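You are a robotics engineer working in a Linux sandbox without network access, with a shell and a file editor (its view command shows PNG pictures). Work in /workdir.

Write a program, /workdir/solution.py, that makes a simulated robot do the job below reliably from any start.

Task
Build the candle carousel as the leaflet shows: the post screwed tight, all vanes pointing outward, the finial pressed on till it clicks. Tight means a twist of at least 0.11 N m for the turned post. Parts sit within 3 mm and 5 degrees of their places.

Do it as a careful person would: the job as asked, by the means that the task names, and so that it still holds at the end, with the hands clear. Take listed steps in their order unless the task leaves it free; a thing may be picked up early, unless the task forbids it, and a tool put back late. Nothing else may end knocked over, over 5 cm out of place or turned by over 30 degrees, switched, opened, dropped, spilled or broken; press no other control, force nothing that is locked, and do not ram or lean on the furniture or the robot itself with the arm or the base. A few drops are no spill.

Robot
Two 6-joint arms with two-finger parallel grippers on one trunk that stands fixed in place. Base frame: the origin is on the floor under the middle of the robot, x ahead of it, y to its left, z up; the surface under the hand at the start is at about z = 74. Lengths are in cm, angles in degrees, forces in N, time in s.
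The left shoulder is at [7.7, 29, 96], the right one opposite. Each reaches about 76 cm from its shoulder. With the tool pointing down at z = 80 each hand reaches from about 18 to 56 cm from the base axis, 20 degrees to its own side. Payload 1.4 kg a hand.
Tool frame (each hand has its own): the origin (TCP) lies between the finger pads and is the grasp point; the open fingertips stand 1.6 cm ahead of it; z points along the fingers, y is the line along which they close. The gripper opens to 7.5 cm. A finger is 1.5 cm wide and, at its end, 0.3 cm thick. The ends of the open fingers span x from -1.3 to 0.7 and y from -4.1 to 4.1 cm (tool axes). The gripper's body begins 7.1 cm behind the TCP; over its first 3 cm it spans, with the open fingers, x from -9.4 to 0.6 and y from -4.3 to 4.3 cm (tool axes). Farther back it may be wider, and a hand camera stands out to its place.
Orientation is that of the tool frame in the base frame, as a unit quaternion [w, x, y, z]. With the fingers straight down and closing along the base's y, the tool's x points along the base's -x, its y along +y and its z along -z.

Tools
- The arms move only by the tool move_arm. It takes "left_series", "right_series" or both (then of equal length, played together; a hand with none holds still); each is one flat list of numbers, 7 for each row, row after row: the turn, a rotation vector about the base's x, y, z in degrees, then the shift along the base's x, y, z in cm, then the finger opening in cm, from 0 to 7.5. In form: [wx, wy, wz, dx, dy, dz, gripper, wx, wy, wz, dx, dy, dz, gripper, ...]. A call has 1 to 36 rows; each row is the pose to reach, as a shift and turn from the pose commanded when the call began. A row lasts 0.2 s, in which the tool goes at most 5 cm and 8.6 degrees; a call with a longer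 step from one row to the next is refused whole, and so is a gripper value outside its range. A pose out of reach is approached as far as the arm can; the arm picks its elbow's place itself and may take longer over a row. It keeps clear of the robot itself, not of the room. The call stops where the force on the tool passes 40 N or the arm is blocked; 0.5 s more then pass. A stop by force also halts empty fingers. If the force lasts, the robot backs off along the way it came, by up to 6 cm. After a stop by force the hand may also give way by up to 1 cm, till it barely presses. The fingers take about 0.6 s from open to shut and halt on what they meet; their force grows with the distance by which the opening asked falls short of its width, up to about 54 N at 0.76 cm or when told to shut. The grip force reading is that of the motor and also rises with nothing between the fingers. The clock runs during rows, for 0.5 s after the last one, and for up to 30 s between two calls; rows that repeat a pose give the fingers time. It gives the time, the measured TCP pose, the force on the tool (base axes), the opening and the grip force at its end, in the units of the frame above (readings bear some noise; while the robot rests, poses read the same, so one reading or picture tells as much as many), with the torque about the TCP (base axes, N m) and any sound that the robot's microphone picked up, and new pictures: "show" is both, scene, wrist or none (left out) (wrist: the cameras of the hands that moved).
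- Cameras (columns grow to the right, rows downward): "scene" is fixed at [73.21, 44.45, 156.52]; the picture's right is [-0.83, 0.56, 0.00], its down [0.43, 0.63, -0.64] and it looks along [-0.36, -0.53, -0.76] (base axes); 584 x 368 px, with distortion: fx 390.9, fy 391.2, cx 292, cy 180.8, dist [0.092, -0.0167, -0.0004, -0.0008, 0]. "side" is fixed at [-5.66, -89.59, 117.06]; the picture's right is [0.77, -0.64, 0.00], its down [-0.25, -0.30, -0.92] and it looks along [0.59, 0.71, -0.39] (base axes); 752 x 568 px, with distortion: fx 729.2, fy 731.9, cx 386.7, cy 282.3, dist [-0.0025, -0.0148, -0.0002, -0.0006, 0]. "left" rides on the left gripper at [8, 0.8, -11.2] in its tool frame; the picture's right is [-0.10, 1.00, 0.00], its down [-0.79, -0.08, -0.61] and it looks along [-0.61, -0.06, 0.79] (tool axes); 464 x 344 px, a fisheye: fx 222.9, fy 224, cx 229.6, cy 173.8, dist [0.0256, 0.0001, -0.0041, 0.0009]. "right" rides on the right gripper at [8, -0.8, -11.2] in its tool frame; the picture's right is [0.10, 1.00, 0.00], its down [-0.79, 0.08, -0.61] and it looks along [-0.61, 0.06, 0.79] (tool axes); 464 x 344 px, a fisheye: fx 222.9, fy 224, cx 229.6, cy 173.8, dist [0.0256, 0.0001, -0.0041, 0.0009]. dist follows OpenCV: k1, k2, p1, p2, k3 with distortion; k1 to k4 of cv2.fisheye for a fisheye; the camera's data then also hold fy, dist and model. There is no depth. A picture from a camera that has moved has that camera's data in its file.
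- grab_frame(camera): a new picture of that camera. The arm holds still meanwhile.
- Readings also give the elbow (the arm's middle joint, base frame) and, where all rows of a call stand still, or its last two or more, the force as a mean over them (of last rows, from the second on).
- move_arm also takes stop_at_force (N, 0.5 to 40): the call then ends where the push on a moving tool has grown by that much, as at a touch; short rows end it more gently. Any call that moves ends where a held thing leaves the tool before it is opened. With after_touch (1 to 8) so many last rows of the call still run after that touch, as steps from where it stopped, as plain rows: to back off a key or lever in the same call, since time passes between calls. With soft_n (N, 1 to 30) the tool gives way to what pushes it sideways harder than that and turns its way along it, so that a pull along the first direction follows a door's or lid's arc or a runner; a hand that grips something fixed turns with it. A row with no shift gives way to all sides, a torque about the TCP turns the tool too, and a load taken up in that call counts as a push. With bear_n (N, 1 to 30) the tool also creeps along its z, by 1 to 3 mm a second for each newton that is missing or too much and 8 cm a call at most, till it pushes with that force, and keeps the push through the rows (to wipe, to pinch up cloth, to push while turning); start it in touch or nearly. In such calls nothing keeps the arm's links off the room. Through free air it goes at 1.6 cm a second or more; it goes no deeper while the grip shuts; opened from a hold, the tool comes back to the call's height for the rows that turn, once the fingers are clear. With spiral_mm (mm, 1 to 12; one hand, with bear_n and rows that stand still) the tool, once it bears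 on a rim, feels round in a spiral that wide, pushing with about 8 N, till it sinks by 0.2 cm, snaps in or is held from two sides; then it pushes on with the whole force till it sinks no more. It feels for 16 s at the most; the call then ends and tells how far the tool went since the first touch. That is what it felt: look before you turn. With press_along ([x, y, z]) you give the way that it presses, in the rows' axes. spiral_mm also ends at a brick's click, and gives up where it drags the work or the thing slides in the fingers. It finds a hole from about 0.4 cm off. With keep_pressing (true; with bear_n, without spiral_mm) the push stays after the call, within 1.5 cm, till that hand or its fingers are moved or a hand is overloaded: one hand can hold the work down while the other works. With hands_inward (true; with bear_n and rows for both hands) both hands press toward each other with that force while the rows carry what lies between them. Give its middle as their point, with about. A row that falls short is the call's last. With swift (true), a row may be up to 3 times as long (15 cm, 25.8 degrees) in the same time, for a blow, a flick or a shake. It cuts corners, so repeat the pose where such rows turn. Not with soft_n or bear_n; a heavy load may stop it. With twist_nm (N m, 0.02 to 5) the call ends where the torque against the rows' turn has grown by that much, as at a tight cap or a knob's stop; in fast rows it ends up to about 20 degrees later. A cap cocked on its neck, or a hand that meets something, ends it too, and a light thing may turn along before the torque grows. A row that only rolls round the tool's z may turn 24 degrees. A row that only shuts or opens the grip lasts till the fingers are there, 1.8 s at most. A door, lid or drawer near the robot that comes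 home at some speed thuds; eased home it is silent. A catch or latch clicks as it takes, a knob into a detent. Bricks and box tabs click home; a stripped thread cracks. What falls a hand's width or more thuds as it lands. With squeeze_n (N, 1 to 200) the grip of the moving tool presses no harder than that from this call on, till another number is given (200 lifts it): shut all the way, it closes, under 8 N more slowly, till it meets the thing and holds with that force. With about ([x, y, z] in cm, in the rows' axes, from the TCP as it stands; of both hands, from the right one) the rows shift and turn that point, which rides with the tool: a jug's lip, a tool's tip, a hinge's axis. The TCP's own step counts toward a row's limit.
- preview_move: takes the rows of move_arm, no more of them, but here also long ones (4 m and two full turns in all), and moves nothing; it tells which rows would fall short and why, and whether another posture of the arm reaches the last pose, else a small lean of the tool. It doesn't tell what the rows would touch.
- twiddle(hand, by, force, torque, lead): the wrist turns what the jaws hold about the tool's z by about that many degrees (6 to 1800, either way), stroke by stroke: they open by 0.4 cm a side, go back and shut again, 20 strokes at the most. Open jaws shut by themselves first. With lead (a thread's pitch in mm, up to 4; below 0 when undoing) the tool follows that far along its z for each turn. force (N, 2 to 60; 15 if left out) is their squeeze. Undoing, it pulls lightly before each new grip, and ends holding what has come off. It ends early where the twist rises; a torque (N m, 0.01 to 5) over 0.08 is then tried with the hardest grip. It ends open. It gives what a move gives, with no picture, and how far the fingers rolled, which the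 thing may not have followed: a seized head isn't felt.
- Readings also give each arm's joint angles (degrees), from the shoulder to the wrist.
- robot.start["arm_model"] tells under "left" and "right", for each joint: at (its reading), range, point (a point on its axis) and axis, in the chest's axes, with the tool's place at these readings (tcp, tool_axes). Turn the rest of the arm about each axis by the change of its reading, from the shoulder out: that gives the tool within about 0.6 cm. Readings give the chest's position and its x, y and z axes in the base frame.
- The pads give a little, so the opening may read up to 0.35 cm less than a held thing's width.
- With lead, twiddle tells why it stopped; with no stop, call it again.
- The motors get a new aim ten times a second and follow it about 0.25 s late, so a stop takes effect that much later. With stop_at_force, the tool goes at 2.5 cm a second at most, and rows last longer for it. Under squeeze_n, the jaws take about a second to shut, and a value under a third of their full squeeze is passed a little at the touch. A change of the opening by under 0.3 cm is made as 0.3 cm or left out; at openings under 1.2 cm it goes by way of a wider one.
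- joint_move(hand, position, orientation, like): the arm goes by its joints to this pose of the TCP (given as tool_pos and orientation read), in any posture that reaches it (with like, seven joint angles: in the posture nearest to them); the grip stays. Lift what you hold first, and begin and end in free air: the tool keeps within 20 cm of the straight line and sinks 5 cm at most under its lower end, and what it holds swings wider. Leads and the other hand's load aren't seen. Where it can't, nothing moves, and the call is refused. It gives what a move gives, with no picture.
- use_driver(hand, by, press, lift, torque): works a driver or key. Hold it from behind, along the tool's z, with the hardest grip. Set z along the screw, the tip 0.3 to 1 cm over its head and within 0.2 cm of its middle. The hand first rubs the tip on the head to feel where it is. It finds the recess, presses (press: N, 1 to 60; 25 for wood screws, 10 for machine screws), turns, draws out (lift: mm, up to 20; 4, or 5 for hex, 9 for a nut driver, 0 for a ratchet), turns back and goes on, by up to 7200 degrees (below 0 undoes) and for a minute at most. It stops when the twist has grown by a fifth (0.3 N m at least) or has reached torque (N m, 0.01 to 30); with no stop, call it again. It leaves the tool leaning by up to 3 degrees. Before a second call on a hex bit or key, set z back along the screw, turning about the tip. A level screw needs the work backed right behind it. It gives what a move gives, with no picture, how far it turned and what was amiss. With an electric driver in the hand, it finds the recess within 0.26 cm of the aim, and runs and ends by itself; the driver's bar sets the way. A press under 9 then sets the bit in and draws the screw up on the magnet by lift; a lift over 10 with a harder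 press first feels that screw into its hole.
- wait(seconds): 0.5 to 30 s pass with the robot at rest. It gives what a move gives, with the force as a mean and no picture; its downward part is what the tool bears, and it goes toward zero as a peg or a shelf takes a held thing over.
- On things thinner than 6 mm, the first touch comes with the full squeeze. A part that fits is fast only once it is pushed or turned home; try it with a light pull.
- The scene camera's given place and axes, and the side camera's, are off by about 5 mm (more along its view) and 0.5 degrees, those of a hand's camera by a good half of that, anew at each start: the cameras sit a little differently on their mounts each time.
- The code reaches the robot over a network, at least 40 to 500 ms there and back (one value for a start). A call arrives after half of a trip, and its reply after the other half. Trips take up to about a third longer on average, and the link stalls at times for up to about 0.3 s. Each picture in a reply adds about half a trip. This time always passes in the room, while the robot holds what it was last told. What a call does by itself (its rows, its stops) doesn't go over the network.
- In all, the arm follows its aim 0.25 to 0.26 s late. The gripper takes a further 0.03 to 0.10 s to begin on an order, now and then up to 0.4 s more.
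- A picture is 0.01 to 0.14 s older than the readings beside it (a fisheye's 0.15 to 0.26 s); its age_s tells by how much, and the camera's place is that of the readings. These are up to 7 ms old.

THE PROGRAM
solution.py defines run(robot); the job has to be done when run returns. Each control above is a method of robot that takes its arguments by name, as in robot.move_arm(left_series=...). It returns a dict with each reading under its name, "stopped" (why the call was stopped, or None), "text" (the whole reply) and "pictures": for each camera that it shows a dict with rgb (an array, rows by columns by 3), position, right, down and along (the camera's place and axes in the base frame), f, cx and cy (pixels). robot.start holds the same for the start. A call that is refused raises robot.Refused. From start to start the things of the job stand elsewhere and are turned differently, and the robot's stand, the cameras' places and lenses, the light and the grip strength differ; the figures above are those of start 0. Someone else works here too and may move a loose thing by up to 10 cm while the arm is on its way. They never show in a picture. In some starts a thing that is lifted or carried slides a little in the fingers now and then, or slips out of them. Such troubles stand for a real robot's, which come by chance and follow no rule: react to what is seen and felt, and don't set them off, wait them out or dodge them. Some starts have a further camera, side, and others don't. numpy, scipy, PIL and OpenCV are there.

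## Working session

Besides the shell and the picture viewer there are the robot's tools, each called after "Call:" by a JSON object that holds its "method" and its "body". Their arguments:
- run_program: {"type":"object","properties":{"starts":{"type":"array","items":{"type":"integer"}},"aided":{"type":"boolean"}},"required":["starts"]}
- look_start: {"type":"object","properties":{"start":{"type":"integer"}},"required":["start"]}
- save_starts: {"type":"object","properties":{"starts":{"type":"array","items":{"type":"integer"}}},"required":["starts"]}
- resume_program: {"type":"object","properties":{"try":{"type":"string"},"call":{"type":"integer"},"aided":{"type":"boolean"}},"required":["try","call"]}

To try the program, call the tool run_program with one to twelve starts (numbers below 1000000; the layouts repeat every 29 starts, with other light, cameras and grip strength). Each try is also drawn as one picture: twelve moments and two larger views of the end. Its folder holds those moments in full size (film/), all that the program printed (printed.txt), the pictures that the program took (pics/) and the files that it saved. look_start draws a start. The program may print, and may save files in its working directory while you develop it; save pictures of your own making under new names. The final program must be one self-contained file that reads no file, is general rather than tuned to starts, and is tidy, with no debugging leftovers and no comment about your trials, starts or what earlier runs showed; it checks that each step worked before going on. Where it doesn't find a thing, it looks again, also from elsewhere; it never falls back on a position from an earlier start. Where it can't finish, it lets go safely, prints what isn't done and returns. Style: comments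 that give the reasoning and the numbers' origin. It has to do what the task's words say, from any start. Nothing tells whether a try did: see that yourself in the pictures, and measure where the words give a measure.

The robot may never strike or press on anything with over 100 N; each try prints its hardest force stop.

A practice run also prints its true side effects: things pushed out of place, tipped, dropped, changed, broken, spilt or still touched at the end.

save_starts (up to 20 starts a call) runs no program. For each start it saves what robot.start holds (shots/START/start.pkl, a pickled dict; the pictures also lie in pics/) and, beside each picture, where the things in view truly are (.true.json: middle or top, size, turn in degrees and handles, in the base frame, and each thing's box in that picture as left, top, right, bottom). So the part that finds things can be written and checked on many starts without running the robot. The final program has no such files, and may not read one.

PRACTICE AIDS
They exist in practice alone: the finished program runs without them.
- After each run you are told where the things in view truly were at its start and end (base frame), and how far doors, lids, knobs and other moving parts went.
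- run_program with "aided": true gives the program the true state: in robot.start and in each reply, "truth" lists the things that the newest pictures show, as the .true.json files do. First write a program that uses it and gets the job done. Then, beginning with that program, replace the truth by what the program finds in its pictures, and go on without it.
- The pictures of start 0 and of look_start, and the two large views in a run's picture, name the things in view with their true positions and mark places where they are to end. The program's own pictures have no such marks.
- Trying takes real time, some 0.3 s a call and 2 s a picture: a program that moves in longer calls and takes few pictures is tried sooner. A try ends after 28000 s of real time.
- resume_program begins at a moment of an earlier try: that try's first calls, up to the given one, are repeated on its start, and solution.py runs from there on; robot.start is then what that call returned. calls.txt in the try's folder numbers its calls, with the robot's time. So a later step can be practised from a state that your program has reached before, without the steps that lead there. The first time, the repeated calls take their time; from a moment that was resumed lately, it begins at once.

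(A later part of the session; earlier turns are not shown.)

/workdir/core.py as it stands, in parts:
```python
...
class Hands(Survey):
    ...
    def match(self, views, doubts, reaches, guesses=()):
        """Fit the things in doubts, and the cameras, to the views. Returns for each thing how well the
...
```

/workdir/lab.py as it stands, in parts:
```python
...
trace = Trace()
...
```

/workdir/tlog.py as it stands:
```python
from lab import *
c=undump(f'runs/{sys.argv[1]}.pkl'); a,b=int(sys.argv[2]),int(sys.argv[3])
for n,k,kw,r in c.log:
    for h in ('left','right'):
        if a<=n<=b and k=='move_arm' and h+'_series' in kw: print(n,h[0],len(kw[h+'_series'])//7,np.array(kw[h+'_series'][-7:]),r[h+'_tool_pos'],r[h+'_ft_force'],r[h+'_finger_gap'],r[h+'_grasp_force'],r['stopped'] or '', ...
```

Call:
{"method": "run_program", "body": {"starts": [3,5,10,11,12,14,0,1,6,7,9,13], "aided": true}}

```text
start 3: the program ran to its end; ended at 1874 s after 1037 calls; force stops 0; side effects: none; picture: runs/036_start3/film.png
truly, at the start (base frame, cm): round carousel base middle [52.6, -2.8, 75.5], turned -88.0 degrees; brass candle socket middle [61.5, 11.3, 75.6], turned -140.0 degrees; small red taper middle [50.4, 38.8, 78.0], turned -90.0 degrees; brass candle socket middle [63.2, 21.9, 75.6], turned -67.0 degrees; small red taper middle [50.4, 31.6, 78.0], turned -90.0 degrees; brass candle socket middle [37.1, 13.9, 75.6], turned -48.0 degrees; small red taper middle [50.4, 24.4, 78.0], turned -90.0 degrees; brass candle socket middle [32.3, 26.4, 75.6], turned 110.0 degrees; small red taper middle [50.4, 17.2, 78.0], turned -90.0 degrees; vane hub middle [52.9, -20.5, 76.4], turned -113.0 degrees; wooden vane middle [35.5, 2.5, 75.3],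 turned 4.0 degrees; wooden vane middle [59.7, -41.7, 75.3], turned 3.0 degrees; wooden vane middle [50.8, -35.1, 75.3], turned -166.0 degrees; wooden vane middle [33.7, -30.9, 75.3], turned -51.0 degrees; wooden vane middle [44.6, -57.9, 75.3], turned -150.0 degrees; wooden vane middle [45.2, -42.5, 76.4], turned 0.0 degrees
truly, at the end (base frame, cm): round carousel base middle [39.7, 3.7, 75.5], turned -74.0 degrees; brass candle socket middle [33.5, 7.3, 76.3], turned -163.0 degrees; small red taper middle [46.0, 0.3, 79.6], turned -150.0 degrees; brass candle socket middle [36.2, -2.6, 76.3], turned 28.0 degrees; small red taper middle [33.5, 7.3, 79.6], turned -120.0 degrees; brass candle socket middle [46.0, 0.2, 76.3], turned -48.0 degrees; small red taper middle [36.2, -2.6, 79.6], turned 121.0 degrees; brass candle socket middle [43.3, 10.0, 76.3], turned 82.0 degrees; small red taper middle [43.3, 10.1, 79.6], turned -149.0 degrees; vane hub middle [39.7, 3.7, 92.4], turned 8.0 degrees; wooden vane middle [46.6, 4.7, 92.1], turned 8.0 degrees; wooden vane middle [35.4, 9.2, 92.1], turned 128.0 degrees; wooden vane middle [44.0, -1.8, 92.1], turned -52.0 degrees; wooden vane middle [42.4, 10.1, 92.1], turned 68.0 degrees; wooden vane middle [37.1, -2.7, 92.1], turned -112.0 degrees; wooden vane middle [32.8, 2.8, 92.1], turned -172.0 degrees
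Setback: the left arm can't reach that far
END None calls 1037 cpu 199

start 5: the program ran to its end; ended at 1923 s after 1021 calls; force stops 0; side effects: none; picture: runs/036_start5/film.png
truly, at the start (base frame, cm): round carousel base middle [42.8, -12.8, 75.5], turned -89.0 degrees; brass candle socket middle [47.8, 0.7, 75.6], turned 93.0 degrees; small red taper middle [50.4, 28.8, 78.0], turned -90.0 degrees; brass candle socket middle [49.1, 37.3, 75.6], turned 27.0 degrees; small red taper middle [50.4, 21.6, 78.0], turned -90.0 degrees; brass candle socket middle [57.6, -4.6, 75.6], turned 90.0 degrees; small red taper middle [50.4, 14.4, 78.0], turned -90.0 degrees; brass candle socket middle [34.9, 8.7, 75.6], turned 36.0 degrees; small red taper middle [50.4, 7.2, 78.0], turned -90.0 degrees; vane hub middle [60.8, 4.5, 76.4], turned -19.0 degrees; wooden vane middle [34.4, -45.7, 75.3], turned -155.0 degrees; wooden vane middle [45.2, -31.7, 76.4], turned 0.0 degrees; wooden vane middle [45.2, -36.9, 76.4], turned 0.0 degrees; wooden vane middle [65.3, -17.0, 75.3], turned -12.0 degrees; wooden vane middle [70.7, -35.6, 75.3], turned -83.0 degrees; wooden vane middle [51.0, -54.7, 75.3], turned -79.0 degrees
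truly, at the end (base frame, cm): round carousel base middle [40.6, -7.9, 75.5], turned -117.0 degrees; brass candle socket middle [47.3, -5.7, 76.3], turned 102.0 degrees; small red taper middle [38.3, -1.1, 79.6], turned -112.0 degrees; brass candle socket middle [33.7, -10.2, 76.3], turned 151.0 degrees; small red taper middle [33.7, -10.1, 79.6], turned 93.0 degrees; brass candle socket middle [42.8, -14.8, 76.3], turned 132.0 degrees; small red taper middle [42.8, -14.8, 79.6], turned -41.0 degrees; brass candle socket middle [38.3, -1.1, 76.3], turned 43.0 degrees; small red taper middle [47.3, -5.7, 79.6], turned -125.0 degrees; vane hub middle [40.6, -7.9, 92.4], turned 102.0 degrees; wooden vane middle [45.7, -3.2, 92.1], turned 42.0 degrees; wooden vane middle [34.0, -5.8, 92.1], turned 162.0 degrees; wooden vane middle [35.4, -12.6, 92.1], turned -138.0 degrees; wooden vane middle [47.2, -10.0, 92.1], turned -18.0 degrees; wooden vane middle [42.0, -14.7, 92.1], turned -78.0 degrees; wooden vane middle [39.1, -1.1, 92.1], turned 102.0 degrees
Setback: the socket is not where it was
Setback: the socket is not where it was
END None calls 1021 cpu 176

start 10: the program ran to its end; ended at 2154 s after 1089 calls; force stops 0; side effects: none; picture: runs/036_start10/film.png
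truly, at the start (base frame, cm): round carousel base middle [49.4, -2.6, 75.5], turned -107.0 degrees; brass candle socket middle [65.5, 31.9, 75.6], turned 43.0 degrees; small red taper middle [55.4, 33.8, 78.0], turned -90.0 degrees; brass candle socket middle [41.9, 42.8, 75.6], turned -115.0 degrees; small red taper middle [55.4, 26.6, 78.0], turned -90.0 degrees; brass candle socket middle [66.2, 20.8, 75.6], turned -111.0 degrees; small red taper middle [55.4, 19.4, 78.0], turned -90.0 degrees; brass candle socket middle [49.9, 13.7, 75.8], turned -145.0 degrees; small red taper middle [55.4, 12.2, 78.0], turned -90.0 degrees; vane hub middle [64.4, -53.8, 76.4], turned 176.0 degrees; wooden vane middle [40.8, -49.8, 75.3], turned -86.0 degrees; wooden vane middle [37.6, -24.3, 75.3], turned 73.0 degrees; wooden vane middle [57.4, -26.7, 75.3], turned -84.0 degrees; wooden vane middle [50.2, -37.1, 76.4], turned 0.0 degrees; wooden vane middle [62.7, -28.7, 75.3], turned 101.0 degrees; wooden vane middle [50.8, -58.1, 75.3], turned -151.0 degrees
truly, at the end (base frame, cm): round carousel base middle [42.2, -9.3, 75.5], turned -100.0 degrees; brass candle socket middle [36.2, -13.4, 76.3], turned 47.0 degrees; small red taper middle [38.0, -3.4, 79.6], turned -146.0 degrees; brass candle socket middle [48.0, -5.2, 76.3], turned -168.0 degrees; small red taper middle [36.2, -13.4, 79.6], turned -92.0 degrees; brass candle socket middle [46.2, -15.3, 76.3], turned -160.0 degrees; small red taper middle [48.0, -5.2, 79.6], turned -145.0 degrees; brass candle socket middle [38.0, -3.4, 76.3], turned 162.0 degrees; small red taper middle [46.2, -15.3, 79.6], turned -56.0 degrees; vane hub middle [42.2, -9.4, 92.4], turned 146.0 degrees; wooden vane middle [36.0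, -12.4, 92.1], turned -154.0 degrees; wooden vane middle [36.4, -5.5, 92.1], turned 146.0 degrees; wooden vane middle [48.0, -13.2, 92.1], turned -34.0 degrees; wooden vane middle [41.7, -16.3, 92.1], turned -94.0 degrees; wooden vane middle [42.7, -2.4, 92.1], turned 86.0 degrees; wooden vane middle [48.4, -6.3, 92.1], turned 26.0 degrees
Setback: the left camera found no place to watch from
Setback: the socket is not where it was
END None calls 1089 cpu 311

start 11: the program ran to its end; ended at 2279 s after 1372 calls; force stops 0; side effects: none; picture: runs/036_start11/film.png
truly, at the start (base frame, cm): round carousel base middle [56.9, -7.6, 75.5], turned -88.0 degrees; brass candle socket middle [60.9, 19.4, 75.6], turned -9.0 degrees; small red taper middle [50.4, 28.8, 78.0], turned -90.0 degrees; brass candle socket middle [59.8, 7.9, 75.6], turned -139.0 degrees; small red taper middle [50.4, 21.6, 78.0], turned -90.0 degrees; brass candle socket middle [38.4, -4.0, 75.6], turned 149.0 degrees; small red taper middle [50.4, 14.4, 78.0], turned -90.0 degrees; brass candle socket middle [37.7, 2.7, 75.6], turned -73.0 degrees; small red taper middle [50.4, 7.2, 78.0], turned -90.0 degrees; vane hub middle [61.1, -29.1, 76.4], turned -84.0 degrees; wooden vane middle [58.7, -40.2, 75.3], turned -43.0 degrees; wooden vane middle [45.6, -50.0, 74.8], turned 73.0 degrees; wooden vane middle [37.6, -25.4, 75.3], turned -121.0 degrees; wooden vane middle [34.4, -54.1, 75.3], turned -168.0 degrees; wooden vane middle [52.3, -64.6, 75.3], turned -176.0 degrees; wooden vane middle [70.6, -54.3, 75.3], turned -100.0 degrees
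truly, at the end (base frame, cm): round carousel base middle [39.4, -4.9, 75.5], turned -82.0 degrees; brass candle socket middle [33.6, -0.5, 76.3], turned 22.0 degrees; small red taper middle [35.0, -10.6, 79.6], turned 112.0 degrees; brass candle socket middle [43.8, 0.9, 76.3], turned -142.0 degrees; small red taper middle [33.6, -0.6, 79.6], turned -67.0 degrees; brass candle socket middle [35.0, -10.6, 76.3], turned 143.0 degrees; small red taper middle [43.7, 0.8, 79.6], turned -133.0 degrees; brass candle socket middle [45.2, -9.2, 76.3], turned -33.0 degrees; small red taper middle [45.2, -9.2, 79.6], turned -67.0 degrees; vane hub middle [39.4, -4.9, 92.4], turned 132.0 degrees; wooden vane middle [34.7, 0.3, 92.1], turned 132.0 degrees; wooden vane middle [46.2, -3.4, 92.1], turned 12.0 degrees; wooden vane middle [41.5, 1.7, 92.1], turned 72.0 degrees; wooden vane middle [32.6, -6.3, 92.1], turned -168.0 degrees; wooden vane middle [44.0, -10.0, 92.1], turned -48.0 degrees; wooden vane middle [37.2, -11.5, 92.1], turned -108.0 degrees
Setback: the left arm fell short of its goal
Setback: the socket did not find its hole
Setback: the vane did not find its hole
Setback: the vane can't be brought to its place as it is held
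Setback: the vane can't be brought to its place as it is held
Setback: the vane is not where it was
END None calls 1372 cpu 189

start 12: the program ran to its end; ended at 3127 s after 1102 calls; force stops 0; side effects: car cup is still touched; picture: runs/036_start12/film.png
truly, at the start (base frame, cm): round carousel base middle [59.1, -0.5, 75.5], turned -90.0 degrees; brass candle socket middle [63.9, 30.8, 75.6], turned -136.0 degrees; small red taper middle [55.4, 33.8, 78.0], turned -90.0 degrees; brass candle socket middle [63.0, 18.2, 75.6], turned 41.0 degrees; small red taper middle [55.4, 26.6, 78.0], turned -90.0 degrees; brass candle socket middle [38.6, 18.9, 75.6], turned -18.0 degrees; small red taper middle [55.4, 19.4, 78.0], turned -90.0 degrees; brass candle socket middle [49.8, 33.7, 75.8], turned 65.0 degrees; small red taper middle [55.4, 12.2, 78.0], turned -90.0 degrees; vane hub middle [62.9, -23.8, 76.4], turned -77.0 degrees; wooden vane middle [43.9, -14.0, 75.3], turned 12.0 degrees; wooden vane middle [41.0, -41.0, 75.3], turned -119.0 degrees; wooden vane middle [43.0, -27.4, 75.0], turned -98.0 degrees; wooden vane middle [49.3, -40.1, 75.2], turned 88.0 degrees; wooden vane middle [66.7, -43.6, 75.3], turned -17.0 degrees; wooden vane middle [47.7, -52.7, 75.3], turned 129.0 degrees
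truly, at the end (base frame, cm): round carousel base middle [41.7, -9.0, 75.5], turned -132.0 degrees; brass candle socket middle [33.3, 33.7, 103.2], turned -49.0 degrees; small red taper middle [55.4, 33.8, 78.0], turned -90.0 degrees; brass candle socket middle [63.0, 18.2, 75.6], turned 41.0 degrees; small red taper middle [55.4, 26.6, 78.0], turned -90.0 degrees; brass candle socket middle [34.6, -9.4, 76.3], turned 160.0 degrees; small red taper middle [55.4, 19.4, 78.0], turned -90.0 degrees; brass candle socket middle [41.4, -1.9, 76.3], turned -10.0 degrees; small red taper middle [55.4, 12.2, 78.0], turned -90.0 degrees; vane hub middle [62.9, -23.8, 76.4], turned -77.0 degrees; wooden vane middle [43.1, 43.3, 75.3], turned 27.0 degrees; wooden vane middle [41.0, -41.0, 75.3], turned -119.0 degrees; wooden vane middle [43.0, -27.4, 75.0], turned -98.0 degrees; wooden vane middle [49.3, -40.1, 75.2], turned 88.0 degrees; wooden vane middle [66.7, -43.6, 75.3], turned -17.0 degrees; wooden vane middle [47.7, -52.7, 75.3], turned 129.0 degrees
Setback: the left camera found no place to watch from
Setback: the socket is not where it was
Setback: the socket is not where it was
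Setback: not found: socket
Setback: not found: socket
Setback: not found: socket
Setback: not found: socket
Setback: not found: socket
Setback: not found: socket
Setback: not found: socket
END not found: socket calls 1102 cpu 591

start 14: the program ran to its end; ended at 2063 s after 1023 calls; force stops 0; side effects: none; picture: runs/036_start14/film.png
truly, at the start (base frame, cm): round carousel base middle [61.1, 0.0, 75.5], turned -85.0 degrees; brass candle socket middle [40.9, 50.0, 75.6], turned 70.0 degrees; small red taper middle [55.4, 38.8, 78.0], turned -90.0 degrees; brass candle socket middle [64.3, 37.8, 75.6], turned -100.0 degrees; small red taper middle [55.4, 31.6, 78.0], turned -90.0 degrees; brass candle socket middle [76.7, 23.8, 75.6], turned -54.0 degrees; small red taper middle [55.4, 24.4, 78.0], turned -90.0 degrees; brass candle socket middle [40.4, 16.5, 75.6], turned -38.0 degrees; small red taper middle [55.4, 17.2, 78.0], turned -90.0 degrees; vane hub middle [67.1, -19.1, 76.4], turned -33.0 degrees; wooden vane middle [38.6, -8.9, 75.3], turned -109.0 degrees; wooden vane middle [63.9, -50.0, 75.3], turned -91.0 degrees; wooden vane middle [37.9, -28.7, 75.3], turned 101.0 degrees; wooden vane middle [41.1, -53.0, 75.3], turned -170.0 degrees; wooden vane middle [53.4, -48.0, 75.3], turned -27.0 degrees; wooden vane middle [58.9, -36.8, 75.3], turned 138.0 degrees
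truly, at the end (base frame, cm): round carousel base middle [42.3, 3.9, 75.5], turned -56.0 degrees; brass candle socket middle [43.6, 11.0, 76.3], turned 8.0 degrees; small red taper middle [43.6, 11.0, 79.6], turned -162.0 degrees; brass candle socket middle [35.2, 5.2, 76.3], turned -98.0 degrees; small red taper middle [40.9, -3.2, 79.6], turned 34.0 degrees; brass candle socket middle [40.9, -3.2, 76.3], turned -100.0 degrees; small red taper middle [35.1, 5.2, 79.6], turned 49.0 degrees; brass candle socket middle [49.4, 2.5, 76.3], turned -37.0 degrees; small red taper middle [49.4, 2.6, 79.5], turned -117.0 degrees; vane hub middle [42.3, 3.9, 92.4], turned 161.0 degrees; wooden vane middle [35.7, 6.2, 92.1], turned 161.0 degrees; wooden vane middle [48.8, 1.6, 92.1], turned -19.0 degrees; wooden vane middle [47.5, 8.5, 92.1], turned 41.0 degrees; wooden vane middle [37.0, -0.6, 92.1], turned -139.0 degrees; wooden vane middle [41.0, 10.8, 92.1], turned 101.0 degrees; wooden vane middle [43.5, -2.9, 92.1], turned -79.0 degrees
END None calls 1023 cpu 150

start 0: the program ran to its end; ended at 1916 s after 967 calls; force stops 0; side effects: none; picture: runs/036_start0/film.png
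truly, at the start (base frame, cm): round carousel base middle [52.4, -12.8, 75.5], turned -4.0 degrees; brass candle socket middle [62.7, 5.5, 75.6], turned 167.0 degrees; small red taper middle [45.4, 28.8, 78.0], turned -90.0 degrees; brass candle socket middle [30.1, -2.5, 75.6], turned 57.0 degrees; small red taper middle [45.4, 21.6, 78.0], turned -90.0 degrees; brass candle socket middle [40.7, 13.4, 75.6], turned -101.0 degrees; small red taper middle [45.4, 14.4, 78.0], turned -90.0 degrees; brass candle socket middle [30.1, -10.2, 75.6], turned 79.0 degrees; small red taper middle [45.4, 7.2, 78.0], turned -90.0 degrees; vane hub middle [53.3, -29.1, 76.4], turned -92.0 degrees; wooden vane middle [34.6, -17.0, 75.3], turned 81.0 degrees; wooden vane middle [33.6, -53.1, 75.8], turned -33.0 degrees; wooden vane middle [45.7, -45.8, 75.3], turned 100.0 degrees; wooden vane middle [29.6, -32.0, 75.3], turned -76.0 degrees; wooden vane middle [58.4, -42.2, 75.3], turned -62.0 degrees; wooden vane middle [54.3, -58.1, 75.3], turned 164.0 degrees
truly, at the end (base frame, cm): round carousel base middle [35.4, -5.9, 75.5], turned 4.0 degrees; brass candle socket middle [30.0, -1.1, 76.3], turned 127.0 degrees; small red taper middle [30.0, -1.1, 79.6], turned -131.0 degrees; brass candle socket middle [40.9, -10.6, 76.3], turned 109.0 degrees; small red taper middle [30.7, -11.3, 79.6], turned 48.0 degrees; brass candle socket middle [40.1, -0.4, 76.3], turned -113.0 degrees; small red taper middle [40.9, -10.6, 79.6], turned -41.0 degrees; brass candle socket middle [30.7, -11.3, 76.3], turned 67.0 degrees; small red taper middle [40.1, -0.4, 79.6], turned -148.0 degrees; vane hub middle [35.4, -5.9, 92.4], turned 106.0 degrees; wooden vane middle [28.7, -4.2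, 92.1], turned 166.0 degrees; wooden vane middle [33.5, 0.8, 92.1], turned 106.0 degrees; wooden vane middle [30.6, -10.8, 92.1], turned -134.0 degrees; wooden vane middle [40.2, -0.8, 92.1], turned 46.0 degrees; wooden vane middle [37.3, -12.5, 92.1], turned -74.0 degrees; wooden vane middle [42.2, -7.6, 92.1], turned -14.0 degrees
END None calls 967 cpu 139

start 1: the program ran to its end; ended at 2033 s after 961 calls; force stops 0; side effects: none; picture: runs/036_start1/film.png
truly, at the start (base frame, cm): round carousel base middle [64.1, 10.9, 75.5], turned 4.0 degrees; brass candle socket middle [47.0, 9.3, 75.6], turned -148.0 degrees; small red taper middle [40.4, 38.8, 78.0], turned -90.0 degrees; brass candle socket middle [27.6, 21.8, 75.7], turned 67.0 degrees; small red taper middle [40.4, 31.6, 78.0], turned -90.0 degrees; brass candle socket middle [47.8, 19.3, 75.6], turned 163.0 degrees; small red taper middle [40.4, 24.4, 78.0], turned -90.0 degrees; brass candle socket middle [54.1, 26.4, 75.6], turned 6.0 degrees; small red taper middle [40.4, 17.2, 78.0], turned -90.0 degrees; vane hub middle [53.4, -20.6, 76.4], turned -45.0 degrees; wooden vane middle [47.6, -1.0, 75.3], turned 105.0 degrees; wooden vane middle [35.2, -21.7, 76.4], turned 0.0 degrees; wooden vane middle [26.3, -23.5, 75.3], turned -66.0 degrees; wooden vane middle [26.5, -7.0, 75.3], turned 82.0 degrees; wooden vane middle [40.8, -48.1, 75.3], turned 26.0 degrees; wooden vane middle [41.8, -37.7, 75.3], turned 149.0 degrees
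truly, at the end (base frame, cm): round carousel base middle [34.6, 3.4, 75.5], turned -69.0 degrees; brass candle socket middle [28.0, 6.3, 76.3], turned 118.0 degrees; small red taper middle [37.5, 10.1, 79.6], turned -159.0 degrees; brass candle socket middle [37.5, 10.0, 76.3], turned 61.0 degrees; small red taper middle [31.6, -3.2, 79.6], turned 128.0 degrees; brass candle socket middle [31.7, -3.2, 76.3], turned 33.0 degrees; small red taper middle [41.1, 0.6, 79.6], turned -134.0 degrees; brass candle socket middle [41.1, 0.6, 76.3], turned -58.0 degrees; small red taper middle [28.0, 6.3, 79.6], turned -99.0 degrees; vane hub middle [34.5, 3.4, 92.4], turned 125.0 degrees; wooden vane middle [27.6, 2.8, 92.1], turned -175.0 degrees; wooden vane middle [37.4, 9.7, 92.1], turned 65.0 degrees; wooden vane middle [38.5, -2.3, 92.1], turned -55.0 degrees; wooden vane middle [31.6, -2.9, 92.1], turned -115.0 degrees; wooden vane middle [30.5, 9.1, 92.1], turned 125.0 degrees; wooden vane middle [41.4, 4.1, 92.1], turned 5.0 degrees
Setback: the socket is not where it was
END None calls 961 cpu 154

start 6: the program ran to its end; ended at 2067 s after 1085 calls; force stops 0; side effects: none; picture: runs/036_start6/film.png
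truly, at the start (base frame, cm): round carousel base middle [55.4, -6.2, 75.5], turned 171.0 degrees; brass candle socket middle [36.5, 33.2, 75.6], turned -140.0 degrees; small red taper middle [50.4, 28.8, 78.0], turned -90.0 degrees; brass candle socket middle [33.7, 21.1, 75.6], turned -49.0 degrees; small red taper middle [50.4, 21.6, 78.0], turned -90.0 degrees; brass candle socket middle [35.9, 13.6, 75.6], turned 141.0 degrees; small red taper middle [50.4, 14.4, 78.0], turned -90.0 degrees; brass candle socket middle [34.7, 5.4, 75.6], turned -84.0 degrees; small red taper middle [50.4, 7.2, 78.0], turned -90.0 degrees; vane hub middle [60.7, -27.8, 76.4], turned 2.0 degrees; wooden vane middle [35.3, -22.5, 75.3], turned -166.0 degrees; wooden vane middle [48.8, -27.0, 75.3], turned 130.0 degrees; wooden vane middle [34.1, -41.8, 75.3], turned -119.0 degrees; wooden vane middle [35.7, -5.7, 75.3], turned 58.0 degrees; wooden vane middle [38.9, -58.4, 75.3], turned 115.0 degrees; wooden vane middle [50.0, -45.7, 75.3], turned 64.0 degrees
truly, at the end (base frame, cm): round carousel base middle [40.1, -8.0, 75.5], turned -172.0 degrees; brass candle socket middle [44.4, -2.3, 76.3], turned -156.0 degrees; small red taper middle [35.8, -13.8, 79.6], turned 111.0 degrees; brass candle socket middle [45.8, -12.4, 76.3], turned -60.0 degrees; small red taper middle [34.3, -3.7, 79.6], turned -129.0 degrees; brass candle socket middle [34.4, -3.7, 76.3], turned 129.0 degrees; small red taper middle [44.4, -2.3, 79.6], turned -130.0 degrees; brass candle socket middle [35.8, -13.8, 76.3], turned -122.0 degrees; small red taper middle [45.8, -12.4, 79.6], turned -81.0 degrees; vane hub middle [40.1, -8.0, 92.4], turned -143.0 degrees; wooden vane middle [46.5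, -10.7, 92.1], turned -23.0 degrees; wooden vane middle [40.9, -14.9, 92.1], turned -83.0 degrees; wooden vane middle [34.5, -12.2, 92.1], turned -143.0 degrees; wooden vane middle [45.6, -3.8, 92.1], turned 37.0 degrees; wooden vane middle [39.2, -1.1, 92.1], turned 97.0 degrees; wooden vane middle [33.7, -5.3, 92.1], turned 157.0 degrees
Setback: the right arm has no free way
Setback: the vane is not where it was
Setback: the vane is not where it was
Setback: the vane is not where it was
END None calls 1085 cpu 234

start 7: the program ran to its end; ended at 2426 s after 1081 calls; force stops 0; side effects: none; picture: runs/036_start7/film.png
truly, at the start (base frame, cm): round carousel base middle [50.3, -11.6, 75.5], turned -93.0 degrees; brass candle socket middle [45.8, 41.4, 75.6], turned -12.0 degrees; small red taper middle [45.4, 28.8, 78.0], turned -90.0 degrees; brass candle socket middle [29.6, 16.9, 75.6], turned -45.0 degrees; small red taper middle [45.4, 21.6, 78.0], turned -90.0 degrees; brass candle socket middle [53.6, 28.7, 75.6], turned -42.0 degrees; small red taper middle [45.4, 14.4, 78.0], turned -90.0 degrees; brass candle socket middle [41.4, 2.6, 75.6], turned 55.0 degrees; small red taper middle [45.4, 7.2, 78.0], turned -90.0 degrees; vane hub middle [57.5, -34.7, 76.4], turned -60.0 degrees; wooden vane middle [32.9, 6.2, 75.3], turned 72.0 degrees; wooden vane middle [46.6, -31.7, 75.3], turned -82.0 degrees; wooden vane middle [29.2, -39.0, 75.3], turned -91.0 degrees; wooden vane middle [32.3, -18.1, 75.3], turned -118.0 degrees; wooden vane middle [47.0, -65.0, 75.3], turned -56.0 degrees; wooden vane middle [47.7, -55.9, 75.3], turned -170.0 degrees
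truly, at the end (base frame, cm): round carousel base middle [35.8, -5.4, 75.5], turned -95.0 degrees; brass candle socket middle [41.3, -0.7, 76.3], turned -112.0 degrees; small red taper middle [31.2, 0.2, 79.6], turned -126.0 degrees; brass candle socket middle [31.2, 0.2, 76.3], turned -17.0 degrees; small red taper middle [30.3, -10.0, 79.6], turned 99.0 degrees; brass candle socket middle [30.3, -10.0, 76.3], turned 135.0 degrees; small red taper middle [40.5, -11.0, 79.6], turned -41.0 degrees; brass candle socket middle [40.5, -10.9, 76.3], turned 142.0 degrees; small red taper middle [41.3, -0.7, 79.6], turned -128.0 degrees; vane hub middle [56.4, -25.9, 76.1], turned -178.0 degrees; wooden vane middle [45.1, -37.5, 75.3], turned 148.0 degrees; wooden vane middle [48.7, -25.4, 75.3], turned 161.0 degrees; wooden vane middle [29.2, -39.0, 75.3], turned -91.0 degrees; wooden vane middle [31.6, -59.8, 75.3], turned 114.0 degrees; wooden vane middle [46.9, -45.3, 75.3], turned 148.0 degrees; wooden vane middle [48.1, -56.2, 75.3], turned -165.0 degrees
Setback: the socket is not where it was
Setback: the left arm can't reach that far
Setback: the right arm has no free way
Setback: the left arm has no free way
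Setback: the taper did not find its hole
Setback: the taper did not find its hole
Setback: the taper is not where it was
Setback: the vane doesn't sit in its place
Setback: the hub is not where it was
Setback: no way was found to take the hub
Setback: no way was found to take the hub
Setback: no way was found to take the hub
Setback: no way was found to take the hub
Setback: no way was found to take the hub
Setback: no way was found to take the hub
Setback: no way was found to take the hub
END no way was found to take the hub calls 1081 cpu 221

start 9: the program ran to its end; ended at 4723 s after 1865 calls; force stops 0; side effects: none; picture: runs/036_start9/film.png
truly, at the start (base frame, cm): round carousel base middle [47.5, 4.3, 75.5], turned -93.0 degrees; brass candle socket middle [57.4, 43.0, 75.6], turned 86.0 degrees; small red taper middle [45.4, 43.8, 78.0], turned -90.0 degrees; brass candle socket middle [29.6, 34.9, 75.6], turned 135.0 degrees; small red taper middle [45.4, 36.6, 78.0], turned -90.0 degrees; brass candle socket middle [65.2, 34.3, 75.6], turned -15.0 degrees; small red taper middle [45.4, 29.4, 78.0], turned -90.0 degrees; brass candle socket middle [51.4, 18.9, 75.6], turned -71.0 degrees; small red taper middle [45.4, 22.2, 78.0], turned -90.0 degrees; vane hub middle [48.6, -28.1, 76.4], turned 0.0 degrees; wooden vane middle [29.9, -10.2, 75.3], turned 70.0 degrees; wooden vane middle [29.0, 0.7, 75.3], turned 142.0 degrees; wooden vane middle [51.7, -11.2, 75.3], turned 171.0 degrees; wooden vane middle [30.7, -22.5, 75.3], turned -97.0 degrees; wooden vane middle [40.7, -48.9, 75.3], turned 159.0 degrees; wooden vane middle [40.2, -37.5, 76.4], turned 0.0 degrees
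truly, at the end (base frame, cm): round carousel base middle [40.7, 0.9, 75.5], turned -178.0 degrees; brass candle socket middle [35.8, -4.3, 76.3], turned 156.0 degrees; small red taper middle [46.0, -4.0, 79.6], turned 151.0 degrees; brass candle socket middle [45.6, 6.2, 76.3], turned 86.0 degrees; small red taper middle [35.8, -4.3, 79.6], turned 5.0 degrees; brass candle socket middle [35.4, 5.8, 76.3], turned 79.0 degrees; small red taper middle [45.6, 6.2, 79.6], turned -174.0 degrees; brass candle socket middle [46.0, -4.0, 76.3], turned -144.0 degrees; small red taper middle [35.4, 5.8, 79.6], turned 29.0 degrees; vane hub middle [40.7, 1.0, 92.4], turned 61.0 degrees; wooden vane middle [47.7, 1.1, 92.1], turned 1.0 degrees; wooden vane middle [44.3, -5.0, 92.1], turned -59.0 degrees; wooden vane middle [37.4, -5.2, 92.1], turned -119.0 degrees; wooden vane middle [44.1, 7.0, 92.1], turned 61.0 degrees; wooden vane middle [33.8, 0.8, 92.1], turned -179.0 degrees; wooden vane middle [37.1, 6.9, 92.1], turned 121.0 degrees
Setback: the taper doesn't sit in its place
Setback: the right arm was stopped: out of reach
Setback: the right arm fell short of its goal
Setback: the finial is not where it was
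Setback: not found: finial
Setback: not found: finial
Setback: not found: finial
Setback: not found: finial
Setback: not found: finial
Setback: not found: finial
Setback: not found: finial
END not found: finial calls 1865 cpu 754

start 13: the program ran to its end; ended at 2390 s after 1058 calls; force stops 0; side effects: none; picture: runs/036_start13/film.png
truly, at the start (base frame, cm): round carousel base middle [48.0, 0.9, 75.5], turned -25.0 degrees; brass candle socket middle [30.1, 34.4, 75.6], turned -126.0 degrees; small red taper middle [45.4, 38.8, 78.0], turned -90.0 degrees; brass candle socket middle [57.9, 42.3, 75.6], turned -18.0 degrees; small red taper middle [45.4, 31.6, 78.0], turned -90.0 degrees; brass candle socket middle [27.8, 8.6, 75.6], turned -38.0 degrees; small red taper middle [45.4, 24.4, 78.0], turned -90.0 degrees; brass candle socket middle [29.0, 18.9, 75.6], turned 13.0 degrees; small red taper middle [45.4, 17.2, 78.0], turned -90.0 degrees; vane hub middle [53.7, -19.3, 76.4], turned 83.0 degrees; wooden vane middle [56.0, -48.8, 75.3], turned -137.0 degrees; wooden vane middle [30.2, -18.5, 75.3], turned -109.0 degrees; wooden vane middle [40.2, -26.9, 76.4], turned 0.0 degrees; wooden vane middle [36.5, -46.8, 75.3], turned -180.0 degrees; wooden vane middle [42.5, -17.9, 75.3], turned 94.0 degrees; wooden vane middle [58.4, -33.3, 75.3], turned -56.0 degrees
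truly, at the end (base frame, cm): round carousel base middle [35.8, 3.1, 75.5], turned -48.0 degrees; brass candle socket middle [43.0, 2.8, 76.3], turned -102.0 degrees; small red taper middle [35.4, -4.1, 79.6], turned 42.0 degrees; brass candle socket middle [35.4, -4.1, 76.3], turned 110.0 degrees; small red taper middle [36.2, 10.4, 79.6], turned -122.0 degrees; brass candle socket middle [28.5, 3.4, 76.3], turned 161.0 degrees; small red taper middle [42.9, 2.8, 79.6], turned -110.0 degrees; brass candle socket middle [36.1, 10.3, 76.3], turned 5.0 degrees; small red taper middle [28.5, 3.4, 79.6], turned 80.0 degrees; vane hub middle [35.7, 3.1, 92.4], turned -9.0 degrees; wooden vane middle [42.6, 2.1, 92.1], turned -9.0 degrees; wooden vane middle [31.4, -2.3, 92.1], turned -129.0 degrees; wooden vane middle [28.9, 4.2, 92.1], turned 171.0 degrees; wooden vane middle [40.1, 8.5, 92.1], turned 51.0 degrees; wooden vane middle [33.2, 9.6, 92.1], turned 111.0 degrees; wooden vane middle [38.2, -3.4, 92.1], turned -69.0 degrees
Setback: the socket is not where it was
Setback: the socket is not where it was
Setback: the taper doesn't sit in its place
Setback: the taper doesn't sit in its place
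Setback: the left arm has no free way
END None calls 1058 cpu 217
```

```bash
cd /workdir; for s in 12 7 9; do echo "== $s"; grep -E "FAILURE|STOP|END" runs/036_start$s/trace.txt | cut -c1-200 | head -12; done; for s in 3 5 10 11 1 6 13; do echo "== $s"; grep -E "FAILURE|STOP" runs/036_start$s/trace.txt | cut -c1-170 ; done; cat runs/036_start*/trace.txt | grep "\] dip" | awk '{print $4,$5,$6}' | sort | uniq -c
```

```text
== 12
[114 496s] FAILURE Failed('the left camera found no place to watch from') watch < enter < fit < step < work
[277 828s] FAILURE Lost('the socket is not where it was') expect < pick < fetch < fit < step < work
[345 985s] FAILURE Lost('the socket is not where it was') pick < fetch < fit < step < work
[440 1300s] FAILURE Failed('not found: socket') recover < step < work
[538 1587s] FAILURE Failed('not found: socket') recover < step < work
[656 1965s] FAILURE Failed('not found: socket') recover < step < work
[759 2267s] FAILURE Failed('not found: socket') recover < step < work
[874 2567s] FAILURE Failed('not found: socket') recover < step < work
[996 2851s] FAILURE Failed('not found: socket') recover < step < work
[1100 3107s] FAILURE Failed('not found: socket') recover < step < work
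[1102 3121s] END not found: socket cpu 591
== 7
[60 250s] FAILURE Lost('the socket is not where it was') pick < move_aside < set_base < step < work
[158 428s] FAILURE Failed("the left arm can't reach that far") glide < pick < fetch < fit < step < work
[219 556s] FAILURE Failed('the right arm has no free way') reach < screw < tighten < step < work
[563 1312s] FAILURE Failed('the left arm has no free way') reach < enter < fit < step < work
[646 1515s] FAILURE Failed('the taper did not find its hole') enter < fit < step < work
[706 1642s] FAILURE Failed('the taper did not find its hole') enter < fit < step < work
[725 1684s] FAILURE Lost('the taper is not where it was') expect < pick < fetch < fit < step < work
[914 2044s] FAILURE Failed("the vane doesn't sit in its place") leave < fit < step < work
[979 2160s] FAILURE Lost('the hub is not where it was') expect < measure < enter < fit < step < work
[1005 2245s] FAILURE Blocked('no way was found to take the hub') choose < fetch < fit < step < work
[1017 2264s] FAILURE Blocked('no way was found to take the hub') choose < fetch < fit < step < work
[1030 2289s] FAILURE Blocked('no way was found to take the hub') choose < fetch < fit < step < work
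== 9
[550 1171s] FAILURE Failed("the taper doesn't sit in its place") leave < fit < step < work
[948 1954s] STOP [ 65.15  16.65 125.15   5.39 138.3   32.53] [ 65.71  11.4  120.15  -4.33 144.19  33.32] right hand out of reach, approached as far as the arm can: row 3 (row 3: the arm would meet the
[951 1964s] STOP [ 71.28   6.91 119.8    6.26 148.02  40.66] [ 65.67  12.49 120.96  -4.34 143.49  33.17] right hand out of reach, approached as far as the arm can: row 1 (row 1: the arm would meet the
[951 1964s] FAILURE Stopped('the right arm was stopped: out of reach') send < follow < glide < let_go < leave < fit < step < work
[993 2180s] FAILURE Failed('the right arm fell short of its goal') travel < viewpoint < sweep < inspect < step < work
[1018 2263s] FAILURE Lost('the finial is not where it was') pick < fetch < fit < step < work
[1138 2584s] FAILURE Failed('not found: finial') recover < step < work
[1257 2823s] FAILURE Failed('not found: finial') recover < step < work
[1387 3103s] FAILURE Failed('not found: finial') recover < step < work
[1507 3390s] FAILURE Failed('not found: finial') recover < step < work
[1629 3606s] FAILURE Failed('not found: finial') recover < step < work
[1747 3833s] FAILURE Failed('not found: finial') recover < step < work
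== 3
[405 976s] FAILURE Failed("the left arm can't reach that far") glide < line_up < enter < fit < step < work
== 5
[57 290s] FAILURE Lost('the socket is not where it was') pick < move_aside < set_base < step < work
[76 333s] FAILURE Lost('the socket is not where it was') expect < pick < move_aside < set_base < step < work
[291 717s] STOP [26.03 36.9  77.69 63.66 90.43 61.14] [26.81 39.07 77.98 63.59 90.18 60.05] right hand out of reach, approached as far as the arm can: row 1 (row 1: the a
== 10
[133 528s] FAILURE Failed('the left camera found no place to watch from') watch < enter < fit < step < work
[392 1127s] FAILURE Lost('the socket is not where it was') pick < fetch < fit < step < work
[967 2238s] STOP [ 14.64   5.3  128.15  -5.51  51.13 -24.89] [ 13.92   3.72 127.04  -5.06  52.08 -25.76] right hand out of reach, approached as far as the arm can: row 1 
[1069 2398s] STOP [ 51.46   7.88 139.64 -35.61 151.3   17.24] [ 51.19   6.57 138.68 -36.92 150.53  18.04] right hand out of reach, approached as far as the arm can: row 1
== 11
[379 809s] STOP [ 45.86  79.08  37.23  15.51  68.84 -20.13] [ 46.41  77.02  36.63  15.58  69.51 -20.86] left hand out of reach, approached as far as the arm can: row 1 (r
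[383 819s] FAILURE Failed('the left arm fell short of its goal') travel < rest < reach < pick < fetch < fit < step < work
[455 946s] FAILURE Failed('the socket did not find its hole') enter < fit < step < work
[1131 2053s] FAILURE Failed('the vane did not find its hole') enter < fit < step < work
[1242 2244s] FAILURE Failed("the vane can't be brought to its place as it is held") best_of < fit < step < work
[1245 2248s] FAILURE Failed("the vane can't be brought to its place as it is held") best_of < fit < step < work
[1265 2274s] FAILURE Lost('the vane is not where it was') pick < fetch < fit < step < work
== 1
[57 211s] FAILURE Lost('the socket is not where it was') pick < move_aside < set_base < step < work
== 6
[239 629s] STOP [27.83 42.4  68.69 68.15 89.26 23.8 ] [28.62 44.2  68.36 68.81 88.07 22.63] right hand out of reach, approached as far as the arm can: row 1 (row 1: the a
[259 671s] FAILURE Failed('the right arm has no free way') reach < enter < fit < step < work
[761 1620s] FAILURE Lost('the vane is not where it was') expect < spin < spin_for < fetch < fit < step < work
[825 1752s] FAILURE Lost('the vane is not where it was') pick < fetch < fit < step < work
[855 1827s] FAILURE Lost('the vane is not where it was') expect < spin < spin_for < fetch < fit < step < work
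== 13
[271 673s] FAILURE Lost('the socket is not where it was') pick < fetch < fit < step < work
[362 865s] FAILURE Lost('the socket is not where it was') expect < pick < fetch < fit < step < work
[363 866s] STOP [-17.9   67.08  34.91  71.77  93.08  99.36] [-17.56  69.79  35.47  70.62  92.08  99.79] stopped in row 1 (left hand): the held thing left the tool; the co
[546 1334s] FAILURE Failed("the taper doesn't sit in its place") leave < fit < step < work
[621 1504s] FAILURE Failed("the taper doesn't sit in its place") leave < fit < step < work
[636 1550s] FAILURE Failed('the left arm has no free way') reach < pick < fetch < fit < step < work
      3 finial False False
     10 finial False True
     11 hub False True
      1 post False False
     12 post False True
      6 socket True False
     46 socket True True
     37 taper True False
     47 taper True True
     20 vane False False
     61 vane False True
```

```bash
cd /workdir && cat > ctx.py <<'E'
import sys,re
# ctx.py RUN_startS call before after [width]
for a in sys.argv[1:]:
    run,call,b,af,*w=a.split(':'); L=open(f'runs/{run}/trace.txt').read().split('\n')
    ks=[i for i,l in enumerate(L) if (m:=re.match(r'\[(\d+) ',l)) and int(m[1])<=int(call)]; k=ks[-1]
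    print('==',run)
    for l in L[max(0,k-int(b)):k+int(af)+1]: print(re.sub(r' +',' ',re.sub(r' \d+s\]',']',l))[:int(w[0]) if w else 150])
E
python ctx.py 036_start1:57:5:0 036_start5:57:5:0 036_start5:76:6:0 036_start7:60:5:0 036_start10:392:5:0 036_start12:277:7:0 036_start12:345:12:8 036_start13:271:5:0 036_start13:362:7:0
```

```text
== 036_start1
[47] STEP 47 cpu 23 fitted 0
[47] pick socket left 0 0 [47.6 9. 75.6] 0
[49] look socket 0.77 [ 0.04 -0.03 0. ]
[51] look socket 0.7 [ 0. -0.03 -0. ]
[55] closed 0.8 2.85 [ 0.11 0. -0.49 -0.17 -0.08 0.05]
[57] FAILURE Lost('the socket is not where it was') pick < move_aside < set_base < step < work
== 036_start5
[46] STEP 46 cpu 42 fitted 0
[46] pick socket right 0 0 [47.8 1. 75.6] 0
[48] look socket 0.77 [ 0.02 0.04 -0. ]
[50] look socket 0.73 [ 0.02 -0.01 0. ]
[55] closed 0.7 3.06 [-0.25 0.4 -0.05 -0.1 0.26 -0.3 ]
[57] FAILURE Lost('the socket is not where it was') pick < move_aside < set_base < step < work
== 036_start5
[57] FAILURE Lost('the socket is not where it was') pick < move_aside < set_base < step < work
[73] found 1 [('socket', ([48.1, 1.1, 75.6]), 0)] missing [] []
[73] STEP 73 cpu 49 fitted 0
[73] pick socket right 6 0 [48.1 1.1 75.6] 34
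[76] guessed socket 0.13 8 10
[76] look socket 0.13 [0.67 0.36 0. ]
[76] FAILURE Lost('the socket is not where it was') expect < pick < move_aside < set_base < step < work
== 036_start7
[48] STEP 48 cpu 30 fitted 0
[48] pick socket left 0 0 [42.9 2.8 75.6] 0
[50] look socket 0.74 [0.04 0.01 0. ]
[52] look socket 0.7 [ 0.01 -0.03 -0. ]
[58] closed 0.7 2.87 [-0.58 -0.1 -0.21 -0.03 0.16 0.01]
[60] FAILURE Lost('the socket is not where it was') pick < move_aside < set_base < step < work
== 036_start10
[381] look socket 0.59 [ 0.23 0.24 -0. ]
[381] pick socket right 0 0 [38.6 9.2 75.6] 0
[384] look socket 0.75 [0.04 0.13 0. ]
[386] look socket 0.7 [0.04 0. 0. ]
[390] closed 0.3 2.97 [ 0.28 -0.25 0.04 0.04 -0.04 -0.01]
[392] FAILURE Lost('the socket is not where it was') pick < fetch < fit < step < work
== 036_start12
[270] sink 3 [-0.43 0.22 0.27 -0.14 -0.03 0.03] [0.4, -0.6, 8.5] 
[275] look base 0.86 [-0.02 0.03 0. ] socket 0.64 [0.03 0.05 0.18]
[275] left [ 0.83 0.14 -0.04 -0.01 0.03 0.18]
[275] STEP 275 cpu 126 fitted 2
[275] pick socket left 0 0 [39. 19.3 75.6] 0
[277] guessed socket 0.01 1 6
[277] look socket 0.1 [1.39 1.68 0. ]
[277] FAILURE Lost('the socket is not where it was') expect < pick < fetch < fit < step < work
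== 036_start12
[327] guessed socket 0.46 78 77
[327] look socket 0.46 [ 0.01 -0.04 0. ] base 0.84 [-0.13 0.03 0. ]
[327] off [ 0. -0.06 0.43] [-0.37 0.03 0.17] grip [ 0.02 -0. -0. -0. -0. -0. ]
[327] dip socket True True
[328] sink 3 [ 0.22 -0.16 0.08 -0.03 0.01 0.19] [7.2, -11.1, 1.6] 
[333] look base 0.84 [0.01 0.01 0. ] socket 0.56 [-0.03 0.01 0.12]
[333] left [-0.16 0.59 0.03 0.06 0. 0.12]
[333] STEP 333 cpu 153 fitted 3
[333] pick socket left 10 0 [64.2 31.5 75.6] 50
[335] look socket 0.64 [ 0.06 -0.23 -0. ]
[337] look socket 0.57 [ 0.06 -0.05 -0. ]
[343] closed 3.6 3.13 [ 0.75 0.45 0.09 0.34 -0.31 0.21]
[345] FAILURE Lost('the socket is not where it was') pick < fetch < fit < step < work
[359] found 0 [] missing ['socket'] [[47.0, 27.0, 76.0], [48.0, 14.0, 77.0], [47.0, 34.0, 77.0]]
[359] found 0 [] missing ['socket'] [[47.0, 27.0, 76.0], [47.0, 34.0, 77.0], [47.0, 13.0, 77.0]]
[359] found 0 [] missing ['socket'] [[45.0, 49.0, 76.0], [47.0, 27.0, 76.0], [46.0, 34.0, 77.0]]
[389] found 0 [] missing ['socket'] [[61.0, -24.0, 77.0], [46.0, 34.0, 76.0], [68.0, -42.0, 76.0]]
[389] found 0 [] missing ['socket'] [[61.0, -24.0, 78.0], [65.0, -20.0, 77.0], [62.0, -26.0, 77.0]]
[389] found 0 [] missing ['socket'] [[61.0, -25.0, 78.0], [46.0, 34.0, 76.0], [67.0, -42.0, 76.0]]
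[401] found 0 [] missing ['socket'] [[63.0, -21.0, 78.0], [42.0, -39.0, 76.0], [66.0, -21.0, 77.0]]
[401] found 0 [] missing ['socket'] [[66.0, -21.0, 77.0], [40.0, -50.0, 76.0], [42.0, -39.0, 76.0]]
== 036_start13
[262] STEP 262 cpu 60 fitted 1
[262] pick socket left 0 0 [57.1 42.7 75.7] 2
[264] look socket 0.65 [ 0.28 -0. -0. ]
[266] look socket 0.59 [-0.06 0.06 -0. ]
[269] closed 0.8 2.96 [-0.08 -0. -0.36 -0.1 -0.06 0.07]
[271] FAILURE Lost('the socket is not where it was') pick < fetch < fit < step < work
== 036_start13
[351] STEP 351 cpu 78 fitted 3
[351] pick socket left 0 0 [57.5 42.8 75.6] 0
[353] look socket 0.66 [0.15 0.04 0. ]
[355] look socket 0.64 [0.03 0.03 0. ]
[360] closed 0.6 1.82 [ 0.2 0.18 0.38 -0.02 -0.03 -0.06]
[362] guessed socket 0.03 2 4
[362] look socket 0.03 [-0.05 -0.04 -0.09]
[362] FAILURE Lost('the socket is not where it was') expect < pick < fetch < fit < step < work
```

```bash
cd /workdir && for r in 033 036; do for f in runs/${r}_start*/trace.txt; do awk -v f=${f:5:11} '/\] pick /{k=$4;a=$5;g=$6} /\] closed/{if(k=="socket") printf "%s%s:%s ", substr(a,1,1), g, $5} END{print f}' $f; done; done; python tlog.py 036_start1/f57 48 57 1; ls runs/036_start1/pics | head -40 | tr '\n' ' '
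```

```text
l6:1.82 l8:1.85 l8:1.85 l6:1.82 r0:1.85 r5:1.85 r0:1.85 033_start10
l6:1.83 l0:1.86 l6:1.83 l6:1.83 l12:1.83 l6:1.83 033_start12
l0:1.85 l6:1.81 l1:1.85 l1:1.81 l0:3.07 l26:1.89 r0:1.85 033_start14
l3:1.83 r8:1.86 r0:1.83 r3:1.85 033_start15
l3:1.89 l8:1.85 l1:1.85 r8:1.81 033_start17
l0:1.85 l0:2.97 l0:1.85 l3:1.82 l0:1.85 l3:1.85 033_start2/
r0:1.85 l8:1.84 l8:1.84 r0:1.84 l10:3.25 l2:1.87 033_start20
l0:1.86 l0:1.83 l10:1.86 l0:1.83 l8:1.86 l0:1.83 033_start3/
l0:1.85 l10:1.82 l0:1.85 l8:1.85 033_start4/
l0:1.87 l1:1.84 r6:1.87 l1:3.17 l1:1.84 l1:1.87 033_start5/
l0:1.86 l0:1.83 l0:1.83 l10:1.83 l0:1.86 033_start8/
r0:1.86 r0:1.84 l0:1.84 l8:1.86 r0:1.84 r1:1.84 036_start0/
l0:2.85 l0:1.86 l1:1.83 l0:1.86 l0:1.83 l3:1.83 036_start1/
l6:1.85 l8:1.85 l10:1.85 l6:1.82 r0:2.97 r0:1.85 036_start10
l0:1.87 r0:1.83 l6:1.85 l8:1.87 r1:1.87 l22:1.87 r0:1.85 r2:1.85 036_start11
l6:1.83 l0:1.86 l10:3.13 036_start12
l0:1.82 l0:2.96 l0:1.86 l1:1.82 l0:1.82 l3:1.86 l0:1.82 036_start13
l0:1.85 l0:1.85 l6:1.81 l1:1.85 l24:1.85 r0:1.81 036_start14
l0:1.83 l0:1.85 l10:1.84 l6:1.86 l0:1.83 036_start3/
r0:3.06 l0:1.84 l1:1.87 r6:1.87 l1:1.84 l1:1.87 036_start5/
r1:1.86 l3:1.82 r8:1.82 l8:1.82 036_start6/
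l0:2.87 l0:1.85 l1:1.83 l0:1.83 l0:1.83 l8:1.83 r0:1.83 036_start7/
l1:1.85 l0:1.87 l0:1.86 l6:1.83 l0:1.85 036_start9/
48 l 21 [ 28.96  -3.54  48.3   18.09 -17.7  -12.05   3.38] [46.82, 9.02, 80.55] [-11.4, 6.4, 1.0] 3.36 0.0  
50 l 6 [-1.31  2.66 -0.26 -0.86  1.06 -2.86  3.38] [46.81, 9.27, 78.3] [-0.5, -0.8, 3.8] 3.36 0.0  
52 l 5 [ 0.07  0.09  1.69  0.08  0.03 -1.2   3.38] [46.67, 9.34, 77.05] [-3.7, -0.1, 2.4] 3.36 0.0  
53 l 4 [ 1.4  -2.65  0.28  1.34  0.18  0.56  3.38] [47.02, 9.48, 77.04] [-10.7, 2.6, 1.9] 3.36 0.1  
54 l 3 [0. 0. 0. 0. 0. 0. 0.] [47.06, 9.48, 77.04] [-9.9, 3.4, 2.4] 2.85 33.8  
55 l 3 [0. 0. 0. 0. 0. 0. 0.] [47.08, 9.49, 77.04] [-10.0, 2.6, 3.1] 2.85 33.7  
56 l 3 [0.   0.   0.   0.   0.   0.   3.38] [47.02, 9.43, 77.11] [-1.1, 0.9, 0.1] 3.33 0.0  
57 l 8 [-0.45 -1.23 -1.65 -0.07  0.12  6.45  3.38] [47.05, 9.69, 80.53] [0.6, -1.0, -5.5] 3.33 0.1  
000_left.json 000_left.png 000_right.json 000_right.png 000_scene.json 000_scene.png 000_side.json 000_side.png 005_left.json 005_left.png 008_right.json 008_right.png 011_left.json 011_left.png 014_right.json 014_right.png 018_left.json 018_left.png 021_right.json 021_right.png 023_left.json 023_left.png 026_right.json 026_right.png 029_left.json 029_left.png 032_right.json 032_right.png 035_left.json 035_left.png 038_right.json 038_right.png 041_left.json 041_left.png 043_right.json 043_right.png 046_left.json 046_left.png 049_right.json 049_right.png 
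```

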